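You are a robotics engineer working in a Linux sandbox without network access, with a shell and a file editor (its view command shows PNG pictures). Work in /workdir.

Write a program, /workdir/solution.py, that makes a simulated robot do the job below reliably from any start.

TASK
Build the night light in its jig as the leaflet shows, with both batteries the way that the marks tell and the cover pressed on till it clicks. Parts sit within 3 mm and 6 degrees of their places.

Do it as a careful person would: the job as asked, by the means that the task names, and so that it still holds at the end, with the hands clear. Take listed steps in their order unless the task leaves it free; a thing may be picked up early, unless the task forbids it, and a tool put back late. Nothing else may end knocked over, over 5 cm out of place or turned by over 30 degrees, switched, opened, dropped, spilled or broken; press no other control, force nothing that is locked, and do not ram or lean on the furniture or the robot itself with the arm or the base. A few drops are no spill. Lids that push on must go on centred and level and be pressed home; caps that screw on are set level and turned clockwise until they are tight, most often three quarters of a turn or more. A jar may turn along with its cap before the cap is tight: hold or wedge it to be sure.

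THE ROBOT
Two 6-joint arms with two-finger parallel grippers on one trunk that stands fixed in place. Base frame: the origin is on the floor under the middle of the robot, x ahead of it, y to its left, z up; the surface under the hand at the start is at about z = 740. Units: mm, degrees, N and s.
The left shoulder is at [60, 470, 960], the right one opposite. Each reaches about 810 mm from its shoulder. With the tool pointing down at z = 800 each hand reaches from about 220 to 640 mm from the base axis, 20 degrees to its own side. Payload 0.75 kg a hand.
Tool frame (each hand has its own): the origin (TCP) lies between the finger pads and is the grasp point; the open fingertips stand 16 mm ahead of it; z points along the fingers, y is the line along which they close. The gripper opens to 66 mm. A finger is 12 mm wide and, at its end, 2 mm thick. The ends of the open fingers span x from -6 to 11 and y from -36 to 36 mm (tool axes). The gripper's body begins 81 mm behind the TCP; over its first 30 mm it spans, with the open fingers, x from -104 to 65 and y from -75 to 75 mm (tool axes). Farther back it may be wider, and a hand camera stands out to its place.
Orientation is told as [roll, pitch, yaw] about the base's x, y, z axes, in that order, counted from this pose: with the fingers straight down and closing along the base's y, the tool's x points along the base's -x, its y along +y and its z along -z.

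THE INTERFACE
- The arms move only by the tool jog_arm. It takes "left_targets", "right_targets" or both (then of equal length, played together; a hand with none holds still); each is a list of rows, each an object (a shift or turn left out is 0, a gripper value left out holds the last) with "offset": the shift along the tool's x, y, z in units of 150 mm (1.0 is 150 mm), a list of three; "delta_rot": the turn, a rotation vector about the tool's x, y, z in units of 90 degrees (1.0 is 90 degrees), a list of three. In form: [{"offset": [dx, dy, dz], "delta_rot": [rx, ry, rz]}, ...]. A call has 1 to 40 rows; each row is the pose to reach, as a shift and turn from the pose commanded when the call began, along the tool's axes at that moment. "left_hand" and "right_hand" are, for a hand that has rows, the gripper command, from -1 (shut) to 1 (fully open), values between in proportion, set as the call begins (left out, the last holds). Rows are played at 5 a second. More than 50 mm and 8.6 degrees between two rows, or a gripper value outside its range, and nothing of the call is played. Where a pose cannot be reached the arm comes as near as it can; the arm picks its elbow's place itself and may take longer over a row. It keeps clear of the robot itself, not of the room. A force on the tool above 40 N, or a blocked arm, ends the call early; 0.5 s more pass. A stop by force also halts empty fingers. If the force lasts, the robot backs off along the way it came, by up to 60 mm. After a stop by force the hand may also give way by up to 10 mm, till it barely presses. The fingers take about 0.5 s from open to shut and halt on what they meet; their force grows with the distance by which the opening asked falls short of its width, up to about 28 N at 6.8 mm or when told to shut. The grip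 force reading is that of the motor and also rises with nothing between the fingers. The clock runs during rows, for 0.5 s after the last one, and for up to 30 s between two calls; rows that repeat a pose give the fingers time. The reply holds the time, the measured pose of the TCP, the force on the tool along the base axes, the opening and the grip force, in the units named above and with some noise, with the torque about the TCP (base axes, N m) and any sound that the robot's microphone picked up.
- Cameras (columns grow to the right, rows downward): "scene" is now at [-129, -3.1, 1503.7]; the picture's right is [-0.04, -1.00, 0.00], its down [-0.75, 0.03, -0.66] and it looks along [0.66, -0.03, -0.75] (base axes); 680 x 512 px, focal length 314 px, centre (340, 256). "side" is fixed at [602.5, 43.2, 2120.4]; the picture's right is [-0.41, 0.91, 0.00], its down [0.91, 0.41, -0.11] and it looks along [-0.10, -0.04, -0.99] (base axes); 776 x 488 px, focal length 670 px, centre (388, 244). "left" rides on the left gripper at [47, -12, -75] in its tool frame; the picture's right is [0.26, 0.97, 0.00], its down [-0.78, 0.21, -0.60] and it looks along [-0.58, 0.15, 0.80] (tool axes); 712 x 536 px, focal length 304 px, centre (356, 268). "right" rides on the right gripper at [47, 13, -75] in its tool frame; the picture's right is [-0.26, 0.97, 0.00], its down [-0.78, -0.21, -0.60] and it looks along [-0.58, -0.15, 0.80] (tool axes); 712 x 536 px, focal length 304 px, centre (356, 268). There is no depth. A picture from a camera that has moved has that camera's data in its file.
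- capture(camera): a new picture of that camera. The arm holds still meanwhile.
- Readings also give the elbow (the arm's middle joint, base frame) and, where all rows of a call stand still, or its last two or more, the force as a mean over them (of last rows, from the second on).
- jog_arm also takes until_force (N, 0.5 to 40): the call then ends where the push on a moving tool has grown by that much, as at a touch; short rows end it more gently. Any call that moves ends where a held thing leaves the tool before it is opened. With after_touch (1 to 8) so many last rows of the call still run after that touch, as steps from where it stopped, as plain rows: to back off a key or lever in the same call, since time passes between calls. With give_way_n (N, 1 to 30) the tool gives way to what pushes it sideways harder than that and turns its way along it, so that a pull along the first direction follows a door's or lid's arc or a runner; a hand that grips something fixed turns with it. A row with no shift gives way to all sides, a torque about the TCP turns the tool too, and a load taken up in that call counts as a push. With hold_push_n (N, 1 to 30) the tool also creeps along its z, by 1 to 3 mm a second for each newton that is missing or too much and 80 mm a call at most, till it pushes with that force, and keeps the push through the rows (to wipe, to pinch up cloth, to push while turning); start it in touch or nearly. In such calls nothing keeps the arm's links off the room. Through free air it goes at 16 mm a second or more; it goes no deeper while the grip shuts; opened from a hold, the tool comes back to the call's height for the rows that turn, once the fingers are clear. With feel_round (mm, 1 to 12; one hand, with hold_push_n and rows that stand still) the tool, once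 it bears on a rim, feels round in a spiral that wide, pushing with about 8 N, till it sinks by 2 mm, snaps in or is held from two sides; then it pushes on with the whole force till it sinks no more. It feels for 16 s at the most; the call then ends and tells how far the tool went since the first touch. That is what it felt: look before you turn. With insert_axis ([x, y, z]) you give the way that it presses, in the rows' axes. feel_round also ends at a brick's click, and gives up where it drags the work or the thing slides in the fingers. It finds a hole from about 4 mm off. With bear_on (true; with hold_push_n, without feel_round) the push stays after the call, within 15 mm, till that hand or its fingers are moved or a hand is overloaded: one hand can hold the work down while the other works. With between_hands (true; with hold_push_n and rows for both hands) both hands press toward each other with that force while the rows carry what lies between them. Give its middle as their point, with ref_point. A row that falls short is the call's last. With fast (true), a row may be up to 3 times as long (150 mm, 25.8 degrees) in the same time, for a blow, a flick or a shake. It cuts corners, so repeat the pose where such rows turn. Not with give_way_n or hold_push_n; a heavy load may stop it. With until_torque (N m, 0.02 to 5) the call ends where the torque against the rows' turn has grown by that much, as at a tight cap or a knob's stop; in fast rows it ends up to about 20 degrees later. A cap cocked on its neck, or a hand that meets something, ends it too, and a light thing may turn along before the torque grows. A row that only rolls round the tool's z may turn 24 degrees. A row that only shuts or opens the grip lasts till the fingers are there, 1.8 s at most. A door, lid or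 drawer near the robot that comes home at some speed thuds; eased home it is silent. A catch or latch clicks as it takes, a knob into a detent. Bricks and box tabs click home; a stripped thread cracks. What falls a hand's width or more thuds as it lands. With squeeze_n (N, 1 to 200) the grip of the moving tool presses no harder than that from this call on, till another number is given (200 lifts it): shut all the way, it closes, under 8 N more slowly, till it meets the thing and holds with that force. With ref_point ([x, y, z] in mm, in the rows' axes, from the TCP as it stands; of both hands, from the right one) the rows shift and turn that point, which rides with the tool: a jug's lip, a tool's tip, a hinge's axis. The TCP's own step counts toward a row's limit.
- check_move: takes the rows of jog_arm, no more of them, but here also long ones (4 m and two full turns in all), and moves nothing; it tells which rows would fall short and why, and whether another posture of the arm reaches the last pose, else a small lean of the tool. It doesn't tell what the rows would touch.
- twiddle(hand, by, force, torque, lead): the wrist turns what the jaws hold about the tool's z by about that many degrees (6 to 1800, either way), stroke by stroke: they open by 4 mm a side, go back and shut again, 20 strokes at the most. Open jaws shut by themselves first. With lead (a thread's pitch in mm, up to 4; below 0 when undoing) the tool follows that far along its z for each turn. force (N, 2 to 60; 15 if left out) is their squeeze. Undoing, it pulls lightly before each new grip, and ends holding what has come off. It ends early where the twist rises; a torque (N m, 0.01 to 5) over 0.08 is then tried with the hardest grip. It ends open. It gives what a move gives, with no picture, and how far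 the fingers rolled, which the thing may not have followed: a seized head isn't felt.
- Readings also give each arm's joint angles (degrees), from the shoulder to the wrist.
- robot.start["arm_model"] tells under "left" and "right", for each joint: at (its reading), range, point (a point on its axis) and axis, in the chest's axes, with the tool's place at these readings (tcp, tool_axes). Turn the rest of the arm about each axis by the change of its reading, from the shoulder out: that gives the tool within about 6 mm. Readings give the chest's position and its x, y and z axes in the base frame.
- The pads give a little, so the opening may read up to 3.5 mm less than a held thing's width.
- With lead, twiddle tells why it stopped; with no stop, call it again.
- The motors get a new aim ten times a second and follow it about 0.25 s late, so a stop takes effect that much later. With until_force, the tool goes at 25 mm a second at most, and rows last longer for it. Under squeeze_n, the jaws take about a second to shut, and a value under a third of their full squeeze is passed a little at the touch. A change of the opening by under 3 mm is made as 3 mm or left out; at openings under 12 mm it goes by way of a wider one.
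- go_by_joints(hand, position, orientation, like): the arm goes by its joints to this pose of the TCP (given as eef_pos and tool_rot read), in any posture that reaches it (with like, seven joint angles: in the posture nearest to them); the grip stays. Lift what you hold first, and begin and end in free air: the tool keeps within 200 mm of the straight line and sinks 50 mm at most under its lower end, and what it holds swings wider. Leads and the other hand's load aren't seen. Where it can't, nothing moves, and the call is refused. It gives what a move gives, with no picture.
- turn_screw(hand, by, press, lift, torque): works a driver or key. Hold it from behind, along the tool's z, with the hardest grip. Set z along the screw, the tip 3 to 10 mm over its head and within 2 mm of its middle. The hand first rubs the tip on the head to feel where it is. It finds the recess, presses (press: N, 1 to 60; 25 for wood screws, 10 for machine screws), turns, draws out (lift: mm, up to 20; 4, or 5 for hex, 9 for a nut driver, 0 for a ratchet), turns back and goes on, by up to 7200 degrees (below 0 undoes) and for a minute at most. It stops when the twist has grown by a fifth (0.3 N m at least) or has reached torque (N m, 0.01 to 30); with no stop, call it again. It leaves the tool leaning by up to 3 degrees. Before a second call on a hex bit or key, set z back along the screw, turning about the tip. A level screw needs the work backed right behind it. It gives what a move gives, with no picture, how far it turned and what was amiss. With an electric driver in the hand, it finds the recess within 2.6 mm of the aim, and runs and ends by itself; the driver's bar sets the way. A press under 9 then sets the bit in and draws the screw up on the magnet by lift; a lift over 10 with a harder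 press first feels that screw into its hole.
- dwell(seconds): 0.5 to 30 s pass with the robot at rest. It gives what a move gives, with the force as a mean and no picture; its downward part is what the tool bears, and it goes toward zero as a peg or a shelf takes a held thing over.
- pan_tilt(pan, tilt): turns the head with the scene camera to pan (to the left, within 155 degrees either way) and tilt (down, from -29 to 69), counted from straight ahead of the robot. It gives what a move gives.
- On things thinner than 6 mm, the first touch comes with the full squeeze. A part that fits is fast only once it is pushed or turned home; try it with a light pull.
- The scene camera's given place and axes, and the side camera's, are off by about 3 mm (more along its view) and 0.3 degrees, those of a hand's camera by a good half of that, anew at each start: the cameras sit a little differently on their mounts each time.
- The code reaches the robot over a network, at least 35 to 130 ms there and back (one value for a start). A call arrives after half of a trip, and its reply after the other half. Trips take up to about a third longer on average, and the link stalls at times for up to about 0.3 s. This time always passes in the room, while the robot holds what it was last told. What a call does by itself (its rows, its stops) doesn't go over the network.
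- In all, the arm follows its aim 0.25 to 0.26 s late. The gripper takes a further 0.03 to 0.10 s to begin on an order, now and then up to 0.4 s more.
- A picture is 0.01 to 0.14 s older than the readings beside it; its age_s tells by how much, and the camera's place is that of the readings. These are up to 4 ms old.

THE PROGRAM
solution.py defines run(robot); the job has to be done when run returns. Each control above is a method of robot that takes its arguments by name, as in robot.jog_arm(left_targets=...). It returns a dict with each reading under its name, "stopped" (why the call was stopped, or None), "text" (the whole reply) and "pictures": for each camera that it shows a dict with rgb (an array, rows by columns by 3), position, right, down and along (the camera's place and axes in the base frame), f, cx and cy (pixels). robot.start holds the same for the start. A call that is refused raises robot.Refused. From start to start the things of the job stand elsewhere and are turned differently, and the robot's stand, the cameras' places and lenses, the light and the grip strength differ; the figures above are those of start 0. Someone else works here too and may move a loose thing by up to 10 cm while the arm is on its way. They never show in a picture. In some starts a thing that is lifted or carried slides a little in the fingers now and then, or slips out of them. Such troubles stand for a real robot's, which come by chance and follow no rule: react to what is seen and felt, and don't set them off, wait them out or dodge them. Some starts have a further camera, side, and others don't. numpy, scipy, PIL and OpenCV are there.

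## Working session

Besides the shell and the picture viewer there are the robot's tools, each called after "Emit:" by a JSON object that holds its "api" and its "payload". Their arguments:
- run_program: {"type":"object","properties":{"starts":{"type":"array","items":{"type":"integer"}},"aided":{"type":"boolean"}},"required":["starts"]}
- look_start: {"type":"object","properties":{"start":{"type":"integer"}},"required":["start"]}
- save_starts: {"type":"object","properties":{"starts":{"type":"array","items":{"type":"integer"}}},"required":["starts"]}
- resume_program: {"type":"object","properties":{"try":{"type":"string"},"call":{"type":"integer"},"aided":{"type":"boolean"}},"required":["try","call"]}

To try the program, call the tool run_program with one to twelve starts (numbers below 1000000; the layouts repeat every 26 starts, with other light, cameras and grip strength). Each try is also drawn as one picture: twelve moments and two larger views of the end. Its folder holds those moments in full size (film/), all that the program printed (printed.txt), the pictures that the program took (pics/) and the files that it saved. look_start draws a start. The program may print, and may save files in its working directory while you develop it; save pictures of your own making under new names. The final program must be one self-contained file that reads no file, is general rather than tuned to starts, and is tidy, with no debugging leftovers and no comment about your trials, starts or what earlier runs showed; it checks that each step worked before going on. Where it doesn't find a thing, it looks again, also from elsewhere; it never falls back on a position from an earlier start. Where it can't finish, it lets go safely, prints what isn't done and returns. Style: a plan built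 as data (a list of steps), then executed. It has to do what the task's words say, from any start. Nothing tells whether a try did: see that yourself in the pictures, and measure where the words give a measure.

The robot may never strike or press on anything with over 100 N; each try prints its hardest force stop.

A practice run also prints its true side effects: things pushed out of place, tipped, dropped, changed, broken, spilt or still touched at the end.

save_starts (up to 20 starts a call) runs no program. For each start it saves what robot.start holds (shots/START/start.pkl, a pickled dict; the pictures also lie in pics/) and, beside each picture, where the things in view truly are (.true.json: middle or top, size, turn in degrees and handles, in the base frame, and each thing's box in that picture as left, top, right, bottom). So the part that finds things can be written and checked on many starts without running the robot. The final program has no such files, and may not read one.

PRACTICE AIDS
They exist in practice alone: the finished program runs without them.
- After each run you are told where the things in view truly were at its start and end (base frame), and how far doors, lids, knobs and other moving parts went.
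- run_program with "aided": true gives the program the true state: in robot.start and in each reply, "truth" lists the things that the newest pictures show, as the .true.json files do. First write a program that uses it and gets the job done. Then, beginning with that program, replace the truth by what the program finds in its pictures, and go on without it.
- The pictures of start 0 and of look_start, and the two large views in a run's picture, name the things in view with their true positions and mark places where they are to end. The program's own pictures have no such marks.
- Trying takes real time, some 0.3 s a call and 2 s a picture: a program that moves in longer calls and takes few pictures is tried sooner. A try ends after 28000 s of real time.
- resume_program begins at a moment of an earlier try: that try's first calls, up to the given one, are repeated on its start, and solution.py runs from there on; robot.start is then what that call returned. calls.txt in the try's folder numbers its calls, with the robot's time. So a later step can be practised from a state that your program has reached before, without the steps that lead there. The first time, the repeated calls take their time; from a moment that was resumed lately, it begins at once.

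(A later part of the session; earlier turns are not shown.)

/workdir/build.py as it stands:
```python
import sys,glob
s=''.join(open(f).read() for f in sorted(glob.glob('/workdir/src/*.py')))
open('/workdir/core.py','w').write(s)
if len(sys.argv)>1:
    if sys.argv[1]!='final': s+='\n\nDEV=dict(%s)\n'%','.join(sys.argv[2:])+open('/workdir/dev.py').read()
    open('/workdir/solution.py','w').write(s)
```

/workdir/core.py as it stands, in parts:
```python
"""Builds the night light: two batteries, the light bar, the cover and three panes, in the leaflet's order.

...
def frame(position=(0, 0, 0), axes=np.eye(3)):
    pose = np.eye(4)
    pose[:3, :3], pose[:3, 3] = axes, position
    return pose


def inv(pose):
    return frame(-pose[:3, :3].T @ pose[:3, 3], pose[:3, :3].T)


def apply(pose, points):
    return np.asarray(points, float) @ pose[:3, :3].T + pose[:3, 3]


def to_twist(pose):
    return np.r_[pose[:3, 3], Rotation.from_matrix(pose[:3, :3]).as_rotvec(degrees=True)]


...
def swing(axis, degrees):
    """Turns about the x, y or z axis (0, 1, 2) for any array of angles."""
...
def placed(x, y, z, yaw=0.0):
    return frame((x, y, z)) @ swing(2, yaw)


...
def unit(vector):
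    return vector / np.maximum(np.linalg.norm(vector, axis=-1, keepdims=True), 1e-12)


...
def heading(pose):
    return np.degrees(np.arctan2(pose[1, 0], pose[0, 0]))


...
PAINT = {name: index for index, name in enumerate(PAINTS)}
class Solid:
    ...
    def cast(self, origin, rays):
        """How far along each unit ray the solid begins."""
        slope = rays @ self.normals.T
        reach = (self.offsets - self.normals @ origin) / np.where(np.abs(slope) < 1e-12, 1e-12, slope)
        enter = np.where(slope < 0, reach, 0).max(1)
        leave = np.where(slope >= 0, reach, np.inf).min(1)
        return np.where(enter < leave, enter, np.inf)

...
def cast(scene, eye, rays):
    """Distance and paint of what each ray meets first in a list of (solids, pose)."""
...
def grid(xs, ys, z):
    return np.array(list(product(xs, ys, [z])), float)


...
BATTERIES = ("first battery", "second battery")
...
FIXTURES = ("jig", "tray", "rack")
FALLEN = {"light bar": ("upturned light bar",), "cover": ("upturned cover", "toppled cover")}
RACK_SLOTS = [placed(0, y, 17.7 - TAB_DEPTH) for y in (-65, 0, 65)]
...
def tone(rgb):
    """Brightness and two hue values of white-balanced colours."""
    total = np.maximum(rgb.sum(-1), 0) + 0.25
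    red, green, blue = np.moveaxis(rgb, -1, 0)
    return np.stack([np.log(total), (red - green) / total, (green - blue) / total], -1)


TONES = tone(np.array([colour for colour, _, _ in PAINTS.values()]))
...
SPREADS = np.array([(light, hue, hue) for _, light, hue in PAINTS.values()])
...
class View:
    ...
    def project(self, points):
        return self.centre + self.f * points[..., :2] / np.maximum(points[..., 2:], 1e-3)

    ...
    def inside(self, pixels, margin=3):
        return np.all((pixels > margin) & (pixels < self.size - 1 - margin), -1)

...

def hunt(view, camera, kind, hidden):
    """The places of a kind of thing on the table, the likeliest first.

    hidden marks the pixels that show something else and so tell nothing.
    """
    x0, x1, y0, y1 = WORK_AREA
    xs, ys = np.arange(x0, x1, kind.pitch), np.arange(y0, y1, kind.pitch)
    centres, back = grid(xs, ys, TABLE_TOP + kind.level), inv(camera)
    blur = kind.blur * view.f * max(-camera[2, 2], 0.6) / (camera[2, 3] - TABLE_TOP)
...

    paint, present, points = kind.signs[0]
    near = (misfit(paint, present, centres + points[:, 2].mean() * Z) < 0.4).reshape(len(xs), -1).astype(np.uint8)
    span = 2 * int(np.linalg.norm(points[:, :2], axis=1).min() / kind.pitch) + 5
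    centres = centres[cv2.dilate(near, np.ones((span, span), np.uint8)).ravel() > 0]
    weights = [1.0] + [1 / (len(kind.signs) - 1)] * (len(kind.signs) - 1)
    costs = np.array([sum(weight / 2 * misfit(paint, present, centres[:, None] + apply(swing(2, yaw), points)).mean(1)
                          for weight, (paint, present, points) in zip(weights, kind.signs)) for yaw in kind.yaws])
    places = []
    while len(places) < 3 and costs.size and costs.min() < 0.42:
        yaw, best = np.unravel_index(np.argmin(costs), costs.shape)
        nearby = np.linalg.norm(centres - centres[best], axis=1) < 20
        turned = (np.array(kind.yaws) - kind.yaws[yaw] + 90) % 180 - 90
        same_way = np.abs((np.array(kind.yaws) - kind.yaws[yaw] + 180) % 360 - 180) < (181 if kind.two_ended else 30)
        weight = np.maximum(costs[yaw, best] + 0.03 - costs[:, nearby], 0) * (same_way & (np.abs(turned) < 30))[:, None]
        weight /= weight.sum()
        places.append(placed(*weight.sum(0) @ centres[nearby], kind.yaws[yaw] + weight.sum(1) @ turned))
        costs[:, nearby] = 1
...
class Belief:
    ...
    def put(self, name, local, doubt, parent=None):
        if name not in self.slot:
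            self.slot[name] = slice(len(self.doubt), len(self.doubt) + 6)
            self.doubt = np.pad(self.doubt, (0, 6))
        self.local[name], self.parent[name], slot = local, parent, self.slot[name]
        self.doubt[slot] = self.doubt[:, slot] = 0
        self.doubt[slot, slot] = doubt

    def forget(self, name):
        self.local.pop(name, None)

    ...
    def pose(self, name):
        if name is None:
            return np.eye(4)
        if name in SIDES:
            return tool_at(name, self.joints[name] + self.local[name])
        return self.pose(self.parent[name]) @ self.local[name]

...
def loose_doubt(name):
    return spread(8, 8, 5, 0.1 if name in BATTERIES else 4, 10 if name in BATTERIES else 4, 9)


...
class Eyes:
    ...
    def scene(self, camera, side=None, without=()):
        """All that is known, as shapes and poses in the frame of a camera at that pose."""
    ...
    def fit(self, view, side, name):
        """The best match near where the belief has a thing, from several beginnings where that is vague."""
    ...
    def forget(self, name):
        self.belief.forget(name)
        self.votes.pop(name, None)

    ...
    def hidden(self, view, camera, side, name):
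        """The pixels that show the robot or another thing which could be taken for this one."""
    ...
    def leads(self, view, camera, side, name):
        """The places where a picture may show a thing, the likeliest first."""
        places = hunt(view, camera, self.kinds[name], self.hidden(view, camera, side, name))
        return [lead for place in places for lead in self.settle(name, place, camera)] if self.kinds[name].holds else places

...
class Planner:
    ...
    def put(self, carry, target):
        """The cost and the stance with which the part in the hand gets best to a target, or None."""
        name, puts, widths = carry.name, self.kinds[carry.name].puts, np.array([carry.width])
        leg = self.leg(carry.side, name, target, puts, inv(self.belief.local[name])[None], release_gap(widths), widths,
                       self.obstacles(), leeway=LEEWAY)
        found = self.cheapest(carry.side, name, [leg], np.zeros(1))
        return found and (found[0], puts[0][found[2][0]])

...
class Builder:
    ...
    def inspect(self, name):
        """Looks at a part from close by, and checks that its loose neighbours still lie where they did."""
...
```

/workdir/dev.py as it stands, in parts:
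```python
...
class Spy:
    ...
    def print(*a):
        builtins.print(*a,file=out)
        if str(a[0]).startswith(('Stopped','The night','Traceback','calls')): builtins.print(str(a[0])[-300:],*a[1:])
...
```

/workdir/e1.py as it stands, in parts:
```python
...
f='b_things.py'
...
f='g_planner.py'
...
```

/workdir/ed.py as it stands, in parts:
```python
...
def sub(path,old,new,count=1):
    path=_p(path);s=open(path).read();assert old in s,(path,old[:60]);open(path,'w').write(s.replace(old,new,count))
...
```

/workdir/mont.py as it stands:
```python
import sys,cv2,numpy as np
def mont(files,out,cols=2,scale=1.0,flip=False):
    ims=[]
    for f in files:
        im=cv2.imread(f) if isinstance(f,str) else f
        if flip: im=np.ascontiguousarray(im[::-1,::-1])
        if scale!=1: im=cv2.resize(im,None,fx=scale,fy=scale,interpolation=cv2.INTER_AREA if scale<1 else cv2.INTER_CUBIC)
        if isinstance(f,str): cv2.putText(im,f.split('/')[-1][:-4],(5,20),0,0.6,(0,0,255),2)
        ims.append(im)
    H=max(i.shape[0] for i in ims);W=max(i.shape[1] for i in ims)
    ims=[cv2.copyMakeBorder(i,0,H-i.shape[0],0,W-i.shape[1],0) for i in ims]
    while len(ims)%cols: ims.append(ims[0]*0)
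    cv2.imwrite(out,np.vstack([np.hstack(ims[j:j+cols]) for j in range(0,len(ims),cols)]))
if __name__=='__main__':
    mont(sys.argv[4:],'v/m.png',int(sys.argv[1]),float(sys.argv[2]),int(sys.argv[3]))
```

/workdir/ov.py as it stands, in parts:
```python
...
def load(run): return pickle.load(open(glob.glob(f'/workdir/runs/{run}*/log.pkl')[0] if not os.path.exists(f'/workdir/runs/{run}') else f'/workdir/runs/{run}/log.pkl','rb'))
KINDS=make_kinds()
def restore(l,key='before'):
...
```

View /workdir/v/m.png

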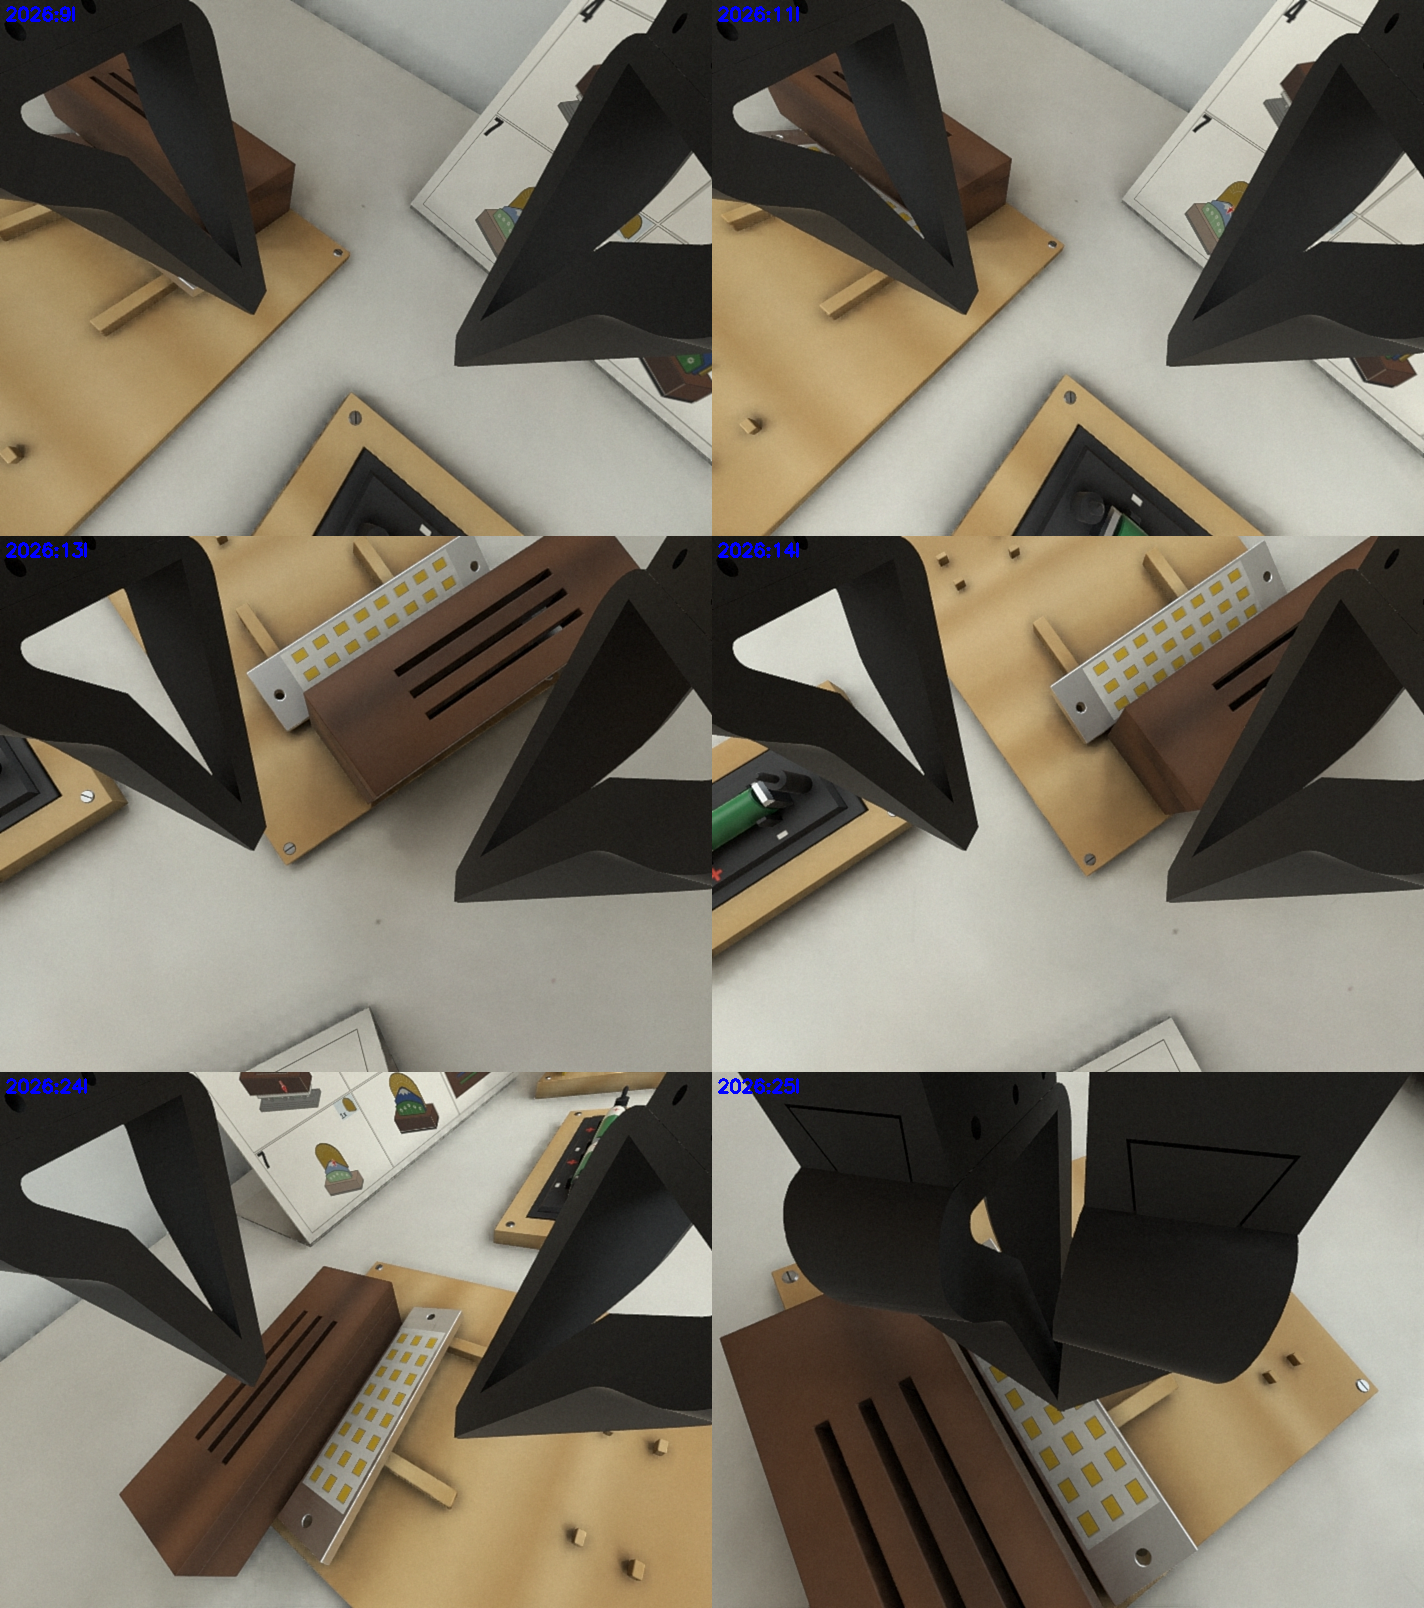

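```bash
cd /workdir && cat > t_tilt.py <<'EOF'
import ov,sys,numpy as np
from core import *
np.set_printoptions(precision=2,suppress=True,linewidth=200)
L=ov.load('061_start2026')['looks']
N='light bar'
for i in (0,10,9,11,12,13,14,15,16,17,18,24,25):
    l=L[i];side=l['side']
    e,view,pic=ov.restore(l,'after')
    for n in (N,'upturned light bar'): e.forget(n)
    if side=='scene':
        print(i,side,[(p[:3,3],round(heading(p))) for p in e.leads(view,view.pose,None,N)]);continue
    e.view=view;cam=e.belief.pose(side+' camera')
    out=[]
    for p in e.leads(view,cam,side,N):
        e.belief.put(N,p,loose_doubt(N));f=e.fit(view,side,N);out.append((p[:3,3],round(heading(p)),round(f.share,2),round(f.count)));e.forget(N)
    print(i,side,out)
    for roll in (0,15,-15):
        T=placed(584,277,756,-88)@swing(0,roll)@frame((0,0,-3.5))
        e.belief.put(N,T,loose_doubt(N));f=e.fit(view,side,N);P=cam@f.pose
        print('    from truth roll',roll,round(f.share,2),round(f.count),round(f.expected),apply(P,[0,0,3.5]),to_twist(inv(placed(584,277,756,-88))@P)[3:]);e.forget(N)
EOF
python t_tilt.py
```

```text
0 scene [(array([614.49, 107.51, 752.  ]), -128), (array([597.64,  87.33, 752.  ]), -104), (array([573.37,  84.  , 754.  ]), -92)]
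10 scene [(array([590.55,  86.24, 754.  ]), -102), (array([586.27,  85.72, 758.46]), -102), (array([722.95, 179.24, 747.85]), -8), (array([693.93, 147.9 , 747.85]), -66)]
9 left [(array([612.83,  85.77, 752.48]), -102, np.float64(0.09), 36), (array([558.75, 135.55, 740.  ]), -178, np.float64(0.13), 19), (array([649.46, 100.59, 752.6 ]), -163, np.float64(0.0), 0)]
    from truth roll 0 0.0 0 7 [584.57 278.23 756.29] [ 0.11 -0.38  3.2 ]
    from truth roll 15 1.0 10 10 [587.68 282.37 758.17] [15.39 -1.04  1.01]
    from truth roll -15 0.0 0 7 [584.78 279.64 756.59] [-15.13  -0.55   2.58]
11 left [(array([608.7 ,  86.15, 752.52]), -101, np.float64(0.13), 51), (array([651.95,  83.36, 752.59]), -174, np.float64(0.08), 17), (array([684.38, 132.47, 747.82]), -89, np.float64(0.06), 14)]
    from truth roll 0 0.0 0 0 [584. 277. 756.] [-0.  0. -0.]
    from truth roll 15 0.0 0 0 [584. 277. 756.] [15.  0. -0.]
    from truth roll -15 0.0 0 0 [584. 277. 756.] [-15.   0.  -0.]
12 left [(array([608.93,  86.12, 752.49]), -101, np.float64(0.11), 44), (array([651.52,  83.54, 752.55]), -174, np.float64(0.07), 13), (array([685.27, 132.49, 747.79]), -89, np.float64(0.07), 16)]
    from truth roll 0 0.0 0 0 [584. 277. 756.] [ 0.  0. -0.]
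    from truth roll 15 0.0 0 0 [584. 277. 756.] [15. -0. -0.]
    from truth roll -15 0.0 0 0 [584. 277. 756.] [-15.   0.  -0.]
13 left [(array([659.73, 128.51, 740.  ]), -152, np.float64(0.02), 3), (array([668.18,  72.87, 754.  ]), -179, np.float64(0.02), 8), (array([667.68, 101.33, 741.52]), -173, np.float64(0.0), 0)]
    from truth roll 0 0.99 310 313 [587.6  275.08 757.21] [-13.73  -0.76  -0.08]
    from truth roll 15 0.98 310 315 [587.81 274.99 757.54] [-12.4   -0.9   -0.02]
    from truth roll -15 0.99 311 314 [587.39 275.17 756.88] [-15.13  -0.62  -0.12]
14 left [(array([624.56,  89.34, 748.06]), -106, np.float64(0.16), 48), (array([664.39,  73.82, 752.58]), -1, np.float64(0.04), 16), (array([681.96,  92.86, 747.93]), -70, np.float64(0.0), 1)]
    from truth roll 0 0.97 378 388 [587.15 274.82 757.15] [-14.75  -0.52  -0.29]
    from truth roll 15 0.98 402 412 [587.15 274.87 757.09] [-14.27  -0.47  -0.31]
    from truth roll -15 0.97 378 388 [587.12 274.83 757.13] [-15.16  -0.51  -0.28]
15 left [(array([591.87,  87.88, 752.6 ]), -88, np.float64(0.12), 17), (array([468.28,  87.4 , 748.05]), -84, np.float64(0.11), 27), (array([264.48,  29.19, 740.  ]), -28, np.float64(0.0), 0)]
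    from truth roll 0 0.0 0 0 [584. 277. 756.] [-0. -0. -0.]
    from truth roll 15 0.0 0 0 [584. 277. 756.] [15. -0. -0.]
    from truth roll -15 0.0 0 0 [584. 277. 756.] [-15.  -0.   0.]
16 left [(array([260.66, 256.38, 740.  ]), -34, np.float64(0.0), 0), (array([248.75, 279.36, 740.  ]), -58, np.float64(0.0), 0), (array([268.05, 236.76, 740.  ]), -21, np.float64(0.0), 0)]
    from truth roll 0 1.0 182 182 [588.54 275.11 754.95] [-15.37  -0.38  -0.82]
    from truth roll 15 1.0 183 184 [589.06 275.04 754.45] [-14.27  -0.45  -0.82]
    from truth roll -15 1.0 180 181 [588.01 275.18 755.49] [-15.96  -0.27  -0.73]
17 left [(array([757.8 , 367.62, 740.  ]), -163, np.float64(0.01), 1), (array([746.46, 325.36, 740.  ]), -131, np.float64(0.0), 0), (array([753.56, 343.39, 740.  ]), -146, np.float64(0.0), 0)]
    from truth roll 0 0.82 250 305 [587.67 274.59 754.47] [-14.17  -0.87  -0.73]
    from truth roll 15 0.88 256 290 [588.15 274.28 753.31] [-9.79 -1.3  -0.75]
    from truth roll -15 0.84 262 313 [587.51 274.68 754.76] [-15.69  -0.81  -0.76]
18 left [(array([656.19,  49.78, 752.61]), -6, np.float64(0.04), 7), (array([655.74,  28.32, 752.54]), -167, np.float64(0.02), 2), (array([612.11,  92.04, 752.53]), -97, np.float64(0.05), 12)]
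    from truth roll 0 0.96 264 275 [587.66 275.64 755.66] [-10.73  -0.11  -0.46]
    from truth roll 15 0.88 220 249 [588.16 275.51 756.08] [ 5.57 -0.21 -0.41]
    from truth roll -15 0.98 281 288 [587.28 275.47 756.22] [-15.39  -0.43  -0.48]
24 left [(array([ 614.91, -102.32,  752.54]), 178, np.float64(0.58), 14), (array([644.91, 142.59, 748.17]), -151, np.float64(0.08), 14), (array([662.02,  89.23, 740.  ]), -175, np.float64(0.0), 0)]
    from truth roll 0 0.89 417 469 [587.45 274.68 755.93] [-15.22  -0.22  -0.59]
    from truth roll 15 0.89 418 470 [587.5  274.66 755.87] [-15.02  -0.23  -0.6 ]
    from truth roll -15 0.89 416 468 [587.39 274.69 756.01] [-15.42  -0.19  -0.58]
25 left [(array([522.51, 383.87, 747.98]), -31, np.float64(0.0), 1), (array([537.34, 399.54, 747.98]), -52, np.float64(0.01), 1), (array([499.57, 371.51, 747.97]), -12, np.float64(0.02), 8)]
    from truth roll 0 0.85 320 377 [587.91 274.21 756.52] [-13.02  -0.07  -0.62]
    from truth roll 15 0.83 313 377 [587.95 274.26 756.06] [-10.23   0.05  -0.69]
    from truth roll -15 0.86 324 378 [587.9  274.14 757.12] [-15.6   -0.49  -0.55]
```

```bash
cd /workdir && ls runs/*/log.pkl | wc -l; ls runs/*/log.pkl | sed 's/runs\///;s/_.*//' | uniq -c | tr '\n' ' '; nproc; cat > t_bar.py <<'EOF'
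"""collects views of a loose face-up bar with truth"""
import ov,sys,glob,pickle,numpy as np
from core import *
from multiprocessing import Pool
N='light bar'
def one(path):
    run=path.split('/')[1];out=[]
    try: L=pickle.load(open(path,'rb'))['looks']
    except Exception as x: return []
    for i,l in enumerate(L):
        t=[x for x in l.get('truth') or [] if 'bar' in x['name']]
        if not t or t[0].get('tilt',0)>60 or t[0]['centre'][2]>768: continue
        t=t[0]
        try: e,view,pic=ov.restore(l,'after')
        except Exception as x: continue
        side=l['side']
        if N in e.belief.local and e.belief.parent[N]: continue
        if any(n not in e.belief.local for n in FIXTURES): continue
        cam=view.pose if side=='scene' else e.belief.pose(side+' camera')
        T=placed(*t['centre'],t['yaw'])@frame((0,0,-3.5))
        pts=grid(np.linspace(-70,70,9),(-12,0,12),7);seen=apply(inv(cam)@T,pts)
        if side!='scene' and np.linalg.norm(seen.mean(0))>400: continue
        for n in (N,'upturned light bar'): e.forget(n)
        depth=cast(e.scene(cam,None if side=='scene' else side,(N,)),np.zeros(3),unit(seen))[0]
        vis=(view.inside(view.project(seen))&(depth>np.linalg.norm(seen,axis=1)-12)&(seen[:,2]>20)).mean()
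        if vis>0.6: out.append((run,i,side,vis,T,t.get('tilt',0)))
    return out
if __name__=='__main__':
    paths=[p for p in sorted(glob.glob('runs/*/log.pkl')) if int(p[5:8])>=40]
    with Pool(6) as P: R=sum(P.map(one,paths),[])
    pickle.dump(R,open('bar_views.pkl','wb'))
    print(len(R),sum(r[2]=='scene' for r in R),sum(r[5]>3 for r in R),set((r[0],r[5]) for r in R if r[5]>3))
EOF
time OMP_NUM_THREADS=1 python t_bar.py
```

```text
172
      1 016       1 017       4 018      12 019      12 022      12 023      12 027      12 028      12 029       1 030       1 031       1 032       1 033      12 034       1 035       1 036       1 037       1 038       1 039       1 040       1 041       1 042       1 043      12 044       1 046       1 047      12 048       1 050      12 051       1 052      12 053       1 054      12 055       1 057       1 058       1 059       1 061 2
619 90 14 {('051_start168', 8), ('061_start2026', 15)}
real	0m21.546s
user	0m37.950s
sys	0m2.973s
```

```bash
cd /workdir && cat > t_bar2.py <<'EOF'
import ov,sys,glob,pickle,numpy as np
from core import *
from itertools import groupby
np.set_printoptions(precision=3,suppress=True,linewidth=200)
N='light bar'
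R=pickle.load(open('bar_views.pkl','rb'));rows=[]
for run,g in groupby(R,key=lambda r:r[0]):
    L=ov.load(run)['looks']
    for _,i,side,vis,T,tilt in g:
        if vis<0.9: continue
        e,view,pic=ov.restore(L[i],'after');cam=view.pose if side=='scene' else e.belief.pose(side+' camera')
        blur=3.5*view.f*max(-cam[2,2],.6)/(cam[2,3]-740)
        tones=tone(cv2.GaussianBlur(view.rgb,(0,0),blur))
        def at(p):
            px=np.round(view.project(apply(inv(cam)@T,p))).astype(int);px=px[view.inside(px)]
            return np.median(tones[px[:,1],px[:,0]],0) if len(px) else np.full(3,np.nan)
        rows.append((side=='scene',tilt>3,*at(grid(np.linspace(-40,40,7),(-5,5),7)),*at(grid((-64,64),(-9,9),7))))
        if tilt>3: print(run,i,side,np.array(rows[-1][2:]))
rows=np.array(rows)
for s in (1,0):
    print('scene' if s else 'hand');print(np.nanpercentile(rows[(rows[:,0]==s)&(rows[:,1]==0),2:],(1,10,50,90,99),axis=0))
for p in ('glow','steel','table','wood','led'): print(p,TONES[PAINT[p]],SPREADS[PAINT[p]])
EOF
python t_bar2.py
```

```text
051_start168 40 left [1.104 0.019 0.052 0.84  0.02  0.018]
051_start168 41 left [1.213 0.019 0.052 0.935 0.02  0.018]
061_start2026 0 scene [0.876 0.017 0.034 0.427 0.035 0.024]
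061_start2026 10 scene [0.874 0.016 0.035 0.43  0.034 0.025]
061_start2026 14 left [0.891 0.017 0.04  0.796 0.007 0.005]
061_start2026 17 left [1.006 0.016 0.036 0.823 0.025 0.017]
061_start2026 18 left [0.908 0.015 0.033 0.71  0.022 0.015]
061_start2026 23 scene [0.873 0.017 0.036 0.432 0.035 0.025]
061_start2026 24 left [0.885 0.018 0.042 0.756 0.025 0.02 ]
scene
[[ 1.101 -0.     0.015  0.632  0.013  0.01 ]
 [ 1.165  0.002  0.019  0.722  0.019  0.019]
 [ 1.186  0.009  0.027  0.752  0.024  0.026]
 [ 1.233  0.013  0.033  0.831  0.028  0.031]
 [ 1.266  0.017  0.04   0.918  0.032  0.04 ]]
hand
[[ 0.913  0.003  0.011  0.703 -0.005 -0.012]
 [ 1.009  0.006  0.02   0.788 -0.002 -0.006]
 [ 1.133  0.011  0.03   0.914  0.007  0.004]
 [ 1.261  0.018  0.053  1.096  0.02   0.023]
 [ 1.338  0.025  0.089  1.21   0.03   0.033]]
glow [1.182 0.009 0.025] [0.1   0.013 0.013]
steel [0.737 0.029 0.024] [0.16 0.02 0.02]
table [1.03 0.   0.  ] [0.45  0.045 0.045]
wood [0.728 0.092 0.126] [0.45  0.045 0.045]
led [0.824 0.079 0.241] [0.35 0.09 0.09]
```

```bash
cd /workdir && cat > t_bar3.py <<'EOF'
import ov,sys,glob,pickle,numpy as np,core
from core import *
from itertools import groupby
from multiprocessing import Pool
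np.set_printoptions(precision=3,suppress=True,linewidth=200)
N='light bar'
R=pickle.load(open('bar_views.pkl','rb'))
base=ov.KINDS[N].signs
T0,S0=TONES.copy(),SPREADS.copy()
def setp(p,t,s): core.TONES[PAINT[p]]=t;core.SPREADS[PAINT[p]]=(s[0],s[1],s[1])
V=eval(sys.argv[1])
def one(a):
    run,g=a;L=ov.load(run)['looks'];out=[]
    for _,i,side,vis,T,tilt in g:
        e,view,pic=ov.restore(L[i],'after');cam=view.pose if side=='scene' else e.belief.pose(side+' camera')
        for n in (N,'upturned light bar'): e.forget(n)
        hid=e.hidden(view,cam,None if side=='scene' else side,N);ranks=[]
        for v in V:
            core.TONES[:]=T0;core.SPREADS[:]=S0
            for p,(t,s) in v.items(): setp(p,t,s)
            P=hunt(view,cam,e.kinds[N],hid)
            ok=[np.linalg.norm((p-T)[:2,3])<16 and abs((heading(p)-heading(T)+90)%180-90)<12 for p in P]
            ranks.append(ok.index(True) if any(ok) else 9)
        out.append((side=='scene',tilt>10,ranks,run,i))
    return out
if __name__=='__main__':
    G=[(r,[x for k,x in enumerate(g) if x[2]=='scene' or x[5]>3 or k%5==0]) for r,g in groupby(R,key=lambda r:r[0])]
    with Pool(2) as P: O=sum(P.map(one,G),[])
    for k,v in enumerate(V):
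        print(v)
        for s in (1,0):
            r=np.array([o[2][k] for o in O if o[0]==s and not o[1]])
            print('   ','scene' if s else 'hand ',len(r),[int((r==j).sum()) for j in (0,1,2,9)],'tilted',[(o[4],o[2][k]) for o in O if o[0]==s and o[1]])
EOF
time OMP_NUM_THREADS=1 python t_bar3.py "[{}, {'glow':((1.1,.012,.032),(.18,.013))}, {'glow':((1.1,.012,.032),(.18,.013)),'steel':((.72,.022,.018),(.25,.02))}, {'glow':((1.08,.013,.038),(.2,.012)),'steel':((.72,.022,.018),(.25,.02))}]"
```

```text
{}
    scene 87 [87, 0, 0, 0] tilted [(0, 9), (10, 9), (23, 9)]
    hand  86 [48, 8, 6, 24] tilted [(13, 9), (14, 9), (16, 9), (17, 9), (18, 9), (24, 9)]
{'glow': ((1.1, 0.012, 0.032), (0.18, 0.013))}
    scene 87 [87, 0, 0, 0] tilted [(0, 0), (10, 0), (23, 0)]
    hand  86 [75, 4, 1, 6] tilted [(13, 0), (14, 0), (16, 0), (17, 0), (18, 0), (24, 0)]
{'glow': ((1.1, 0.012, 0.032), (0.18, 0.013)), 'steel': ((0.72, 0.022, 0.018), (0.25, 0.02))}
    scene 87 [87, 0, 0, 0] tilted [(0, 0), (10, 0), (23, 0)]
    hand  86 [76, 3, 2, 5] tilted [(13, 0), (14, 0), (16, 0), (17, 0), (18, 0), (24, 1)]
{'glow': ((1.08, 0.013, 0.038), (0.2, 0.012)), 'steel': ((0.72, 0.022, 0.018), (0.25, 0.02))}
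    scene 87 [87, 0, 0, 0] tilted [(0, 0), (10, 0), (23, 0)]
    hand  86 [76, 5, 3, 2] tilted [(13, 0), (14, 0), (16, 1), (17, 0), (18, 0), (24, 0)]
real	4m4.402s
user	7m28.495s
sys	0m16.809s
```

```bash
cd /workdir && cat ed.py; python - <<'EOF'
from ed import sub
sub('a_geom','"glow": ((1.05, 1.02, 0.94), 0.1, 0.013),','"glow": ((0.97, 0.93, 0.83), 0.19, 0.012),')
sub('a_geom','"steel": ((0.67, 0.61, 0.56), 0.16, 0.02),','"steel": ((0.64, 0.60, 0.56), 0.25, 0.02),')
EOF
python build.py; cat > t_bar4.py <<'EOF'
import glob,pickle,json,numpy as np
from core import *
from multiprocessing import Pool
import ov
N='light bar'
def one(path):
    out=[]
    L=pickle.load(open(path,'rb'))['looks'];l=L[0]
    t=[x for x in l.get('truth') or [] if 'bar' in x['name']]
    if l['side']!='scene' or not t or t[0].get('tilt',0)>60 or t[0]['centre'][2]>768: return None
    try: e,view,pic=ov.restore(l,'after')
    except Exception: return None
    for n in (N,'upturned light bar')+BATTERIES: e.forget(n)
    P=e.leads(view,view.pose,None,N)
    return path,(np.round((P[0][:2,3]-t[0]['centre'][:2]),1),round((heading(P[0])-t[0]['yaw']+90)%180-90,1)) if P else None
if __name__=='__main__':
    with Pool(2) as P: R=[r for r in P.map(one,sorted(glob.glob('runs/*/log.pkl'))) if r]
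    A=np.array([[*r[1][0],r[1][1]] for r in R]);print(len(R),np.percentile(A,(0,5,50,95,100),axis=0))
EOF
OMP_NUM_THREADS=1 python t_bar4.py; cat exp.py | head -60; python build.py dev "patch='after_batteries'" rounds=24
```

```text
def _p(path): return '/workdir/src/'+path+('' if path.endswith('.py') else '.py')
def sub(path,old,new,count=1):
    path=_p(path);s=open(path).read();assert old in s,(path,old[:60]);open(path,'w').write(s.replace(old,new,count))
def span(path,a,b,new):
    path=_p(path);s=open(path).read();i=s.index(a);j=s.index(b,i) if b else len(s);open(path,'w').write(s[:i]+new+s[j:])

def sweep(b):
    name='sun pane'; base,place=b.seats[name]
    b.belief.put(name,place,IN_SLOT,base)
    side,grip,gap=b.planner.touch(name,b.last_side)
    b.reach(side,name,grip,gap,(24,16,8))
    hand=f'{side} hand'
    def at(off,twice=True):
        g=b.belief.pose(name)@frame(off*Y)@grip
        b.hands.come(side,hand,raised(g,.5),7)
        if twice: b.hands.trim(side,hand,g,0.7); b.hands.come(side,hand,raised(g,.5),7)
        return (inv(b.belief.pose(name))@b.belief.pose(hand))[1,3]-grip[1,3]
    def pane(): return [t for t in G['truth'] if t['name']==name][0]['centre'][0]-[t for t in G['truth'] if 'cover' in t['name']][0]['centre'][0]-12
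    for width,dwell,how in DEV['cases']:
        for lean in (-1,1):
            for off in (-2,-1,-0.5,0,0.5,1,2):
                if pane()*lean<3: at(lean*7,False);b.hands.grip(side,7);b.hands.grip(side,gap)
                p0=pane()
                real=at(off);b.hands.grip(side,width)
                if dwell: b.arms.call('dwell',seconds=dwell)
                p1=pane();g=b.arms[side].gap
                if how=='rise': b.hands.rise(side,30)
                b.hands.grip(side,gap);b.arms.call('dwell',seconds=1);p2=pane()
                print('SW width',width,'dwell',dwell,how,'off %.1f real %.1f gap %.1f'%(off,real,g),'pane %+.0f %+.0f %+.0f'%(p0,p1,p2),'OK' if abs(p2)<2 else '')


def after_batteries():
    study=Builder.study_jig
    def study_jig(self,side):
        self.reds+=50
        for n in BATTERIES: self.belief.put(n,self.seats[n][1],IN_SEAT,'jig');self.eyes.fixed.add(n)
        return study(self,side)
    study_jig.__name__='study_jig'
    PLAN[:]=[(p[0],study_jig,*p[2:]) if p[1] is study else p for p in PLAN]multiprocessing.pool.RemoteTraceback: 
"""
Traceback (most recent call last):
  File "/workdir/t_bar4.py", line 8, in one
    L=pickle.load(open(path,'rb'))['looks'];l=L[0]
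                                              ~^^^
IndexError: list index out of range
"""

The above exception was the direct cause of the following exception:

Traceback (most recent call last):
  File "/workdir/t_bar4.py", line 17, in <module>
    with Pool(2) as P: R=[r for r in P.map(one,sorted(glob.glob('runs/*/log.pkl'))) if r]
                                     ~~~~~^^^^^^^^^^^^^^^^^^^^^^^^^^^^^^^^^^^^^^^^^
IndexError: list index out of range
```

```bash
cd /workdir && sed -i "s/\['looks'\];l=L\[0\]/['looks']\n    if not L: return None\n    l=L[0]/" t_bar4.py && OMP_NUM_THREADS=1 python t_bar4.py
```

```text
149 [[ -13.2  -604.4    -4.4 ]
 [  -8.84   -6.32   -2.4 ]
 [  -0.1     0.9    -0.3 ]
 [   9.14    8.2     0.42]
 [ 119.     14.     81.5 ]]
```

Emit:
{"api": "resume_program", "payload": {"try": "060_start2026", "call": 145, "aided": true}}

```text
start 2026: the program ran to its end; ended at 894 s after 346 calls; force stops 0; side effects: none; picture: runs/062_start2026/film.png
truly, at the start (base frame, mm): light bar middle [550.0, 260.0, 759.0], turned -90.0 degrees; meadow pane middle [485.0, -250.0, 776.0], turned -90.0 degrees; mountain pane middle [550.0, -250.0, 795.0], turned -90.0 degrees; sun pane middle [615.0, -250.0, 814.0], turned -90.0 degrees; battery middle [428.0, 55.0, 747.0], turned -21.0 degrees; battery middle [656.0, 128.0, 747.0], turned -98.0 degrees; wooden cover middle [632.0, 301.0, 769.0], turned -89.0 degrees; night light chassis middle [540.0, 0.0, 764.0], turned -90.0 degrees
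truly, at the end (base frame, mm): light bar middle [540.0, 1.0, 777.0], turned -90.0 degrees; meadow pane middle [529.0, 0.0, 815.0], turned -90.0 degrees; mountain pane middle [541.0, 0.0, 834.0], turned -90.0 degrees; sun pane middle [552.0, 0.0, 852.0], turned -90.0 degrees; battery middle [540.0, -29.0, 766.0], turned -90.0 degrees; battery middle [540.0, 29.0, 765.0], turned -90.0 degrees; wooden cover middle [540.0, 0.0, 775.0], turned 90.0 degrees
The night light is built.
calls 346 pictures 133 real 1040 cpu 83 MB 292
```

```bash
cd /workdir && cp old/solution_060.py solution.py && cat >> t_bar4.py <<'EOF'
    for r in R:
        if np.abs(r[1][0]).max()>15 or abs(r[1][1])>8: print(r)
EOF
OMP_NUM_THREADS=1 python t_bar4.py; cut -c1-170 runs/062_start2026/printed.txt | head -70
```

```text
150 [[ -13.2  -604.4    -4.4 ]
 [  -8.82   -6.29   -2.4 ]
 [  -0.15    0.95   -0.3 ]
 [   9.12    8.17    0.41]
 [ 119.     14.     81.5 ]]
('runs/028_start91/log.pkl', (array([ 119. , -604.4]), np.float64(81.5)))
The night light is built.
calls 346 pictures 133 real 1040 cpu 83 MB 292
```

View /workdir/runs/062_start2026/film.png

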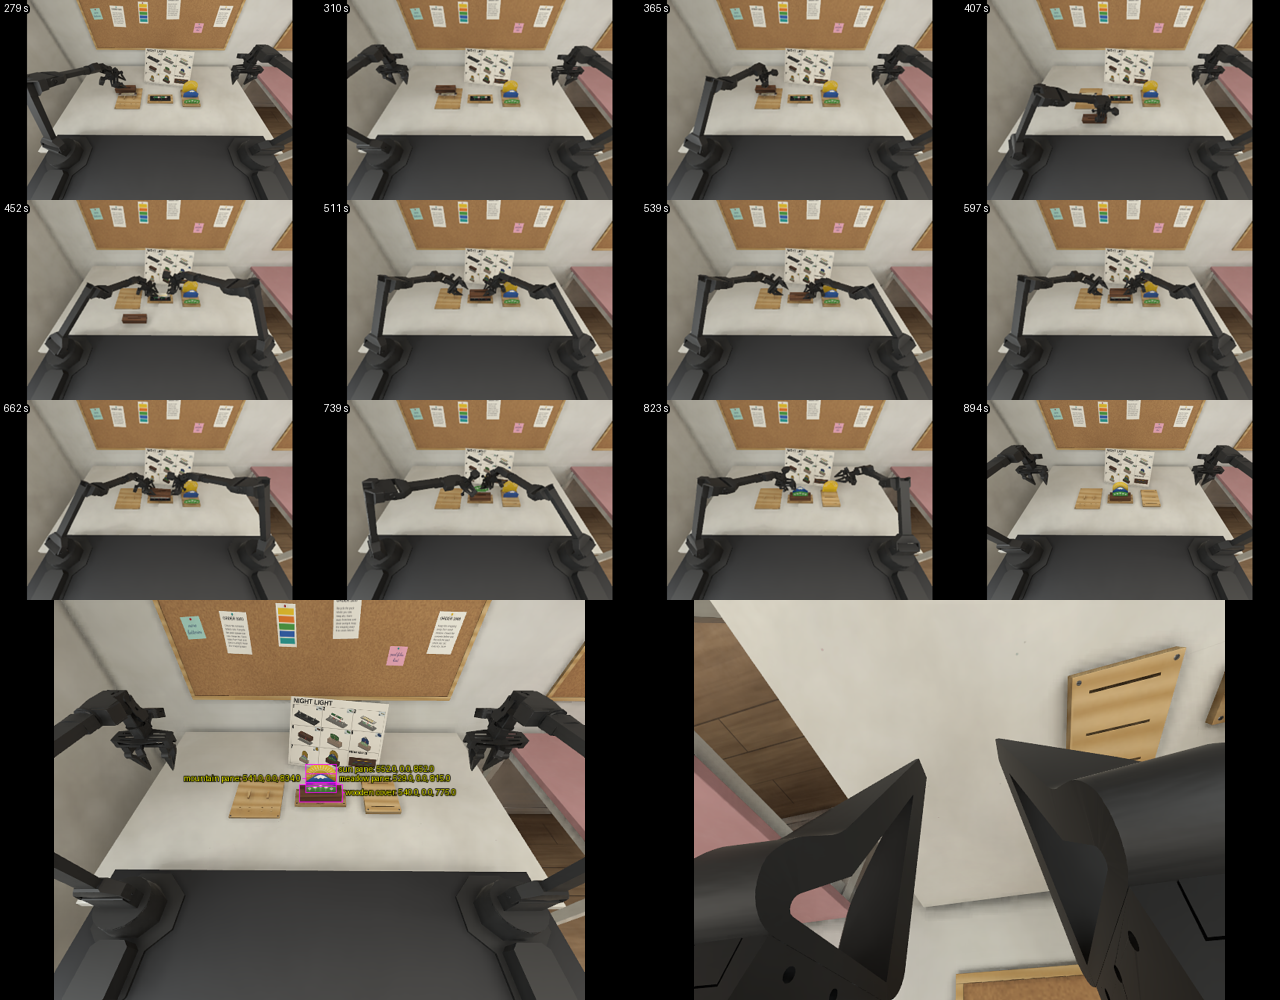

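```bash
cd /workdir && cat > t_bar5.py <<'EOF'
import ov,core,numpy as np
from core import *
N='light bar'
l=ov.load('028_start91')['looks'][0]
print([(x['name'],x['centre'],x['yaw'],x.get('tilt')) for x in l['truth'] if 'bar' in x['name'] or 'cover' in x['name']])
e,view,pic=ov.restore(l,'after')
print('then',e.belief.pose(N)[:3,3] if N in e.belief.local else None)
for n in (N,)+BATTERIES: e.forget(n)
print('new',[(p[:3,3].round(),round(heading(p))) for p in e.leads(view,view.pose,None,N)])
core.TONES[PAINT['glow']]=tone(np.array((1.05,1.02,.94)));core.SPREADS[PAINT['glow']]=(.1,.013,.013)
core.TONES[PAINT['steel']]=tone(np.array((.67,.61,.56)));core.SPREADS[PAINT['steel']]=(.16,.02,.02)
print('old',[(p[:3,3].round(),round(heading(p))) for p in e.leads(view,view.pose,None,N)])
EOF
python t_bar5.py; python ov.py 028_start91 0 cols=1 lines=0 scale=3 at=jig size=1200x600
```

```text
[('light bar', [550.0, 310.0, 759.0], -90.0, 0), ('wooden cover', [620.0, 310.0, 769.0], -90.0, 0)]
then [554.   316.22 754.  ]
new [(array([ 669., -294.,  754.]), -8), (array([547., 311., 754.]), -89), (array([ 714., -303.,  740.]), -8)]
old [(array([554., 316., 754.]), -90), (array([603., 144., 752.]), -105), (array([619., 159., 752.]), -129)]
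```

View /workdir/v/m.png

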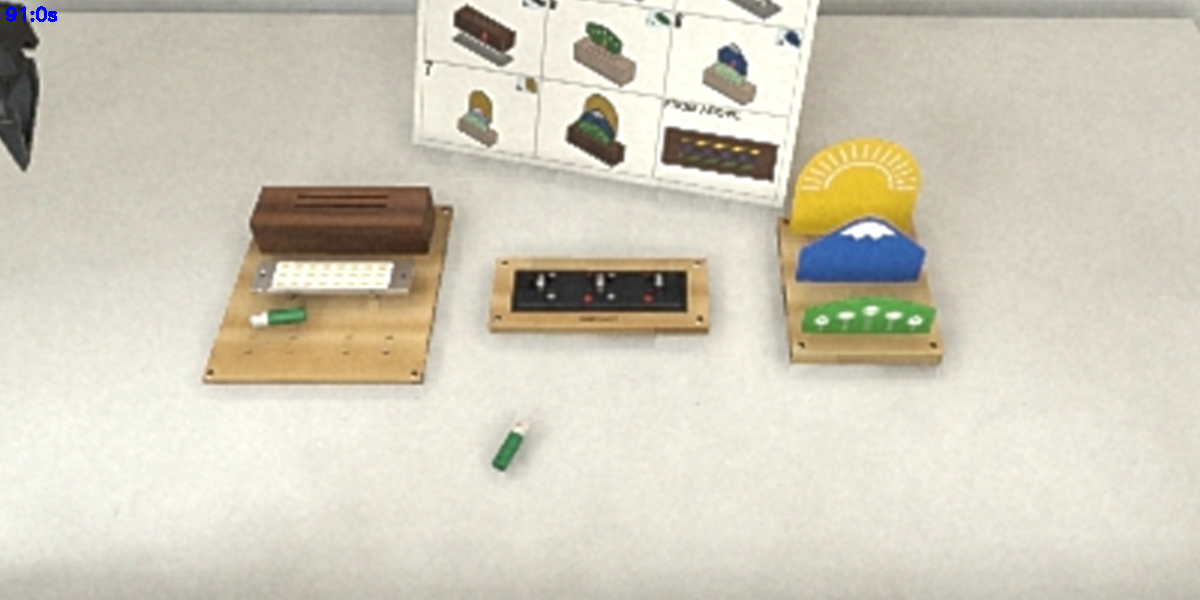

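```bash
cd /workdir && cat > t_bar6.py <<'EOF'
"""margin between the true place and the best wrong one, head pictures"""
import ov,sys,glob,pickle,numpy as np,core,inspect
from core import *
from multiprocessing import Pool
N='light bar'
src=inspect.getsource(core.hunt).replace('    places = []\n','    return centres,costs\n    places = []\n').replace('def hunt','def hunt2')
exec(src,core.__dict__)
T0,S0=TONES.copy(),SPREADS.copy()
V=eval(sys.argv[1])
def one(path):
    L=pickle.load(open(path,'rb'))['looks']
    if not L: return None
    l=L[0];t=[x for x in l.get('truth') or [] if 'bar' in x['name']]
    if l['side']!='scene' or not t or t[0].get('tilt',0)>60 or t[0]['centre'][2]>768: return None
    try: e,view,pic=ov.restore(l,'after')
    except Exception: return None
    for n in (N,'upturned light bar')+BATTERIES: e.forget(n)
    hid=e.hidden(view,view.pose,None,N);out=[]
    for v in V:
        core.TONES[:]=T0;core.SPREADS[:]=S0
        for p,(tt,s) in v.items(): core.TONES[PAINT[p]]=tt;core.SPREADS[PAINT[p]]=(s[0],s[1],s[1])
        c,k=core.hunt2(view,view.pose,e.kinds[N],hid);k=k.min(0);d=np.linalg.norm(c[:,:2]-t[0]['centre'][:2],axis=1)
        out.append((k[d<20].min() if (d<20).any() else 1,k[d>45].min()))
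    return path,out
if __name__=='__main__':
    with Pool(2) as P: R=[r for r in P.map(one,sorted(glob.glob('runs/*/log.pkl'))) if r]
    for k,v in enumerate(V):
        m=sorted((round(float(r[1][k][1]-r[1][k][0]),2),r[0][5:-8]) for r in R)
        print(v);print('   ',m[:6],'median',m[len(m)//2][0])
EOF
time OMP_NUM_THREADS=1 timeout 570 python t_bar6.py "[{'glow':((1.182,.009,.025),(.1,.013)),'steel':((.737,.029,.024),(.16,.02))}, {'glow':((1.1,.012,.032),(.18,.013))}, {'glow':((1.11,.011,.029),(.17,.013))}, {'glow':((1.11,.011,.029),(.17,.013)),'steel':((.737,.029,.024),(.16,.02))}]"
```

```text
{'glow': ((1.182, 0.009, 0.025), (0.1, 0.013)), 'steel': ((0.737, 0.029, 0.024), (0.16, 0.02))}
    [(-0.72, '061_start2026'), (-0.72, '062_start2026'), (0.19, '022_start37'), (0.19, '022_start45'), (0.19, '029_start104'), (0.2, '048_start134')] median 0.24
{'glow': ((1.1, 0.012, 0.032), (0.18, 0.013))}
    [(0.03, '028_start91'), (0.09, '029_start104'), (0.1, '034_start120'), (0.1, '051_start151'), (0.11, '022_start37'), (0.11, '023_start47')] median 0.16
{'glow': ((1.11, 0.011, 0.029), (0.17, 0.013))}
    [(0.08, '028_start91'), (0.09, '029_start104'), (0.1, '022_start37'), (0.1, '034_start107'), (0.11, '023_start47'), (0.11, '034_start120')] median 0.16
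{'glow': ((1.11, 0.011, 0.029), (0.17, 0.013)), 'steel': ((0.737, 0.029, 0.024), (0.16, 0.02))}
    [(0.11, '028_start91'), (0.14, '029_start104'), (0.14, '034_start107'), (0.15, '023_start47'), (0.16, '029_start99'), (0.16, '044_start125')] median 0.22
real	7m34.608s
user	14m12.362s
sys	0m36.609s
```

```bash
cd /workdir && python - <<'EOF'
from ed import sub
sub('a_geom','"glow": ((0.97, 0.93, 0.83), 0.19, 0.012),','"glow": ((0.98, 0.945, 0.855), 0.17, 0.013),')
sub('a_geom','"steel": ((0.64, 0.60, 0.56), 0.25, 0.02),','"steel": ((0.67, 0.61, 0.56), 0.16, 0.02),')
EOF
python build.py; python -c "
from core import *
print(TONES[PAINT['glow']])"; time OMP_NUM_THREADS=1 python t_bar3.py "[{}]"; diff -r src old/src_060
```

```text
[1.10856262 0.01155116 0.02970297]
{}
    scene 87 [87, 0, 0, 0] tilted [(0, 0), (10, 0), (23, 0)]
    hand  86 [73, 7, 0, 6] tilted [(13, 0), (14, 0), (16, 0), (17, 0), (18, 0), (24, 1)]
diff -r src/a_geom.py old/src_060/a_geom.py
111c111
<     "glow": ((0.98, 0.945, 0.855), 0.17, 0.013),
---
>     "glow": ((1.05, 1.02, 0.94), 0.1, 0.013),
real	1m18.861s
user	2m23.163s
sys	0m6.613s
```

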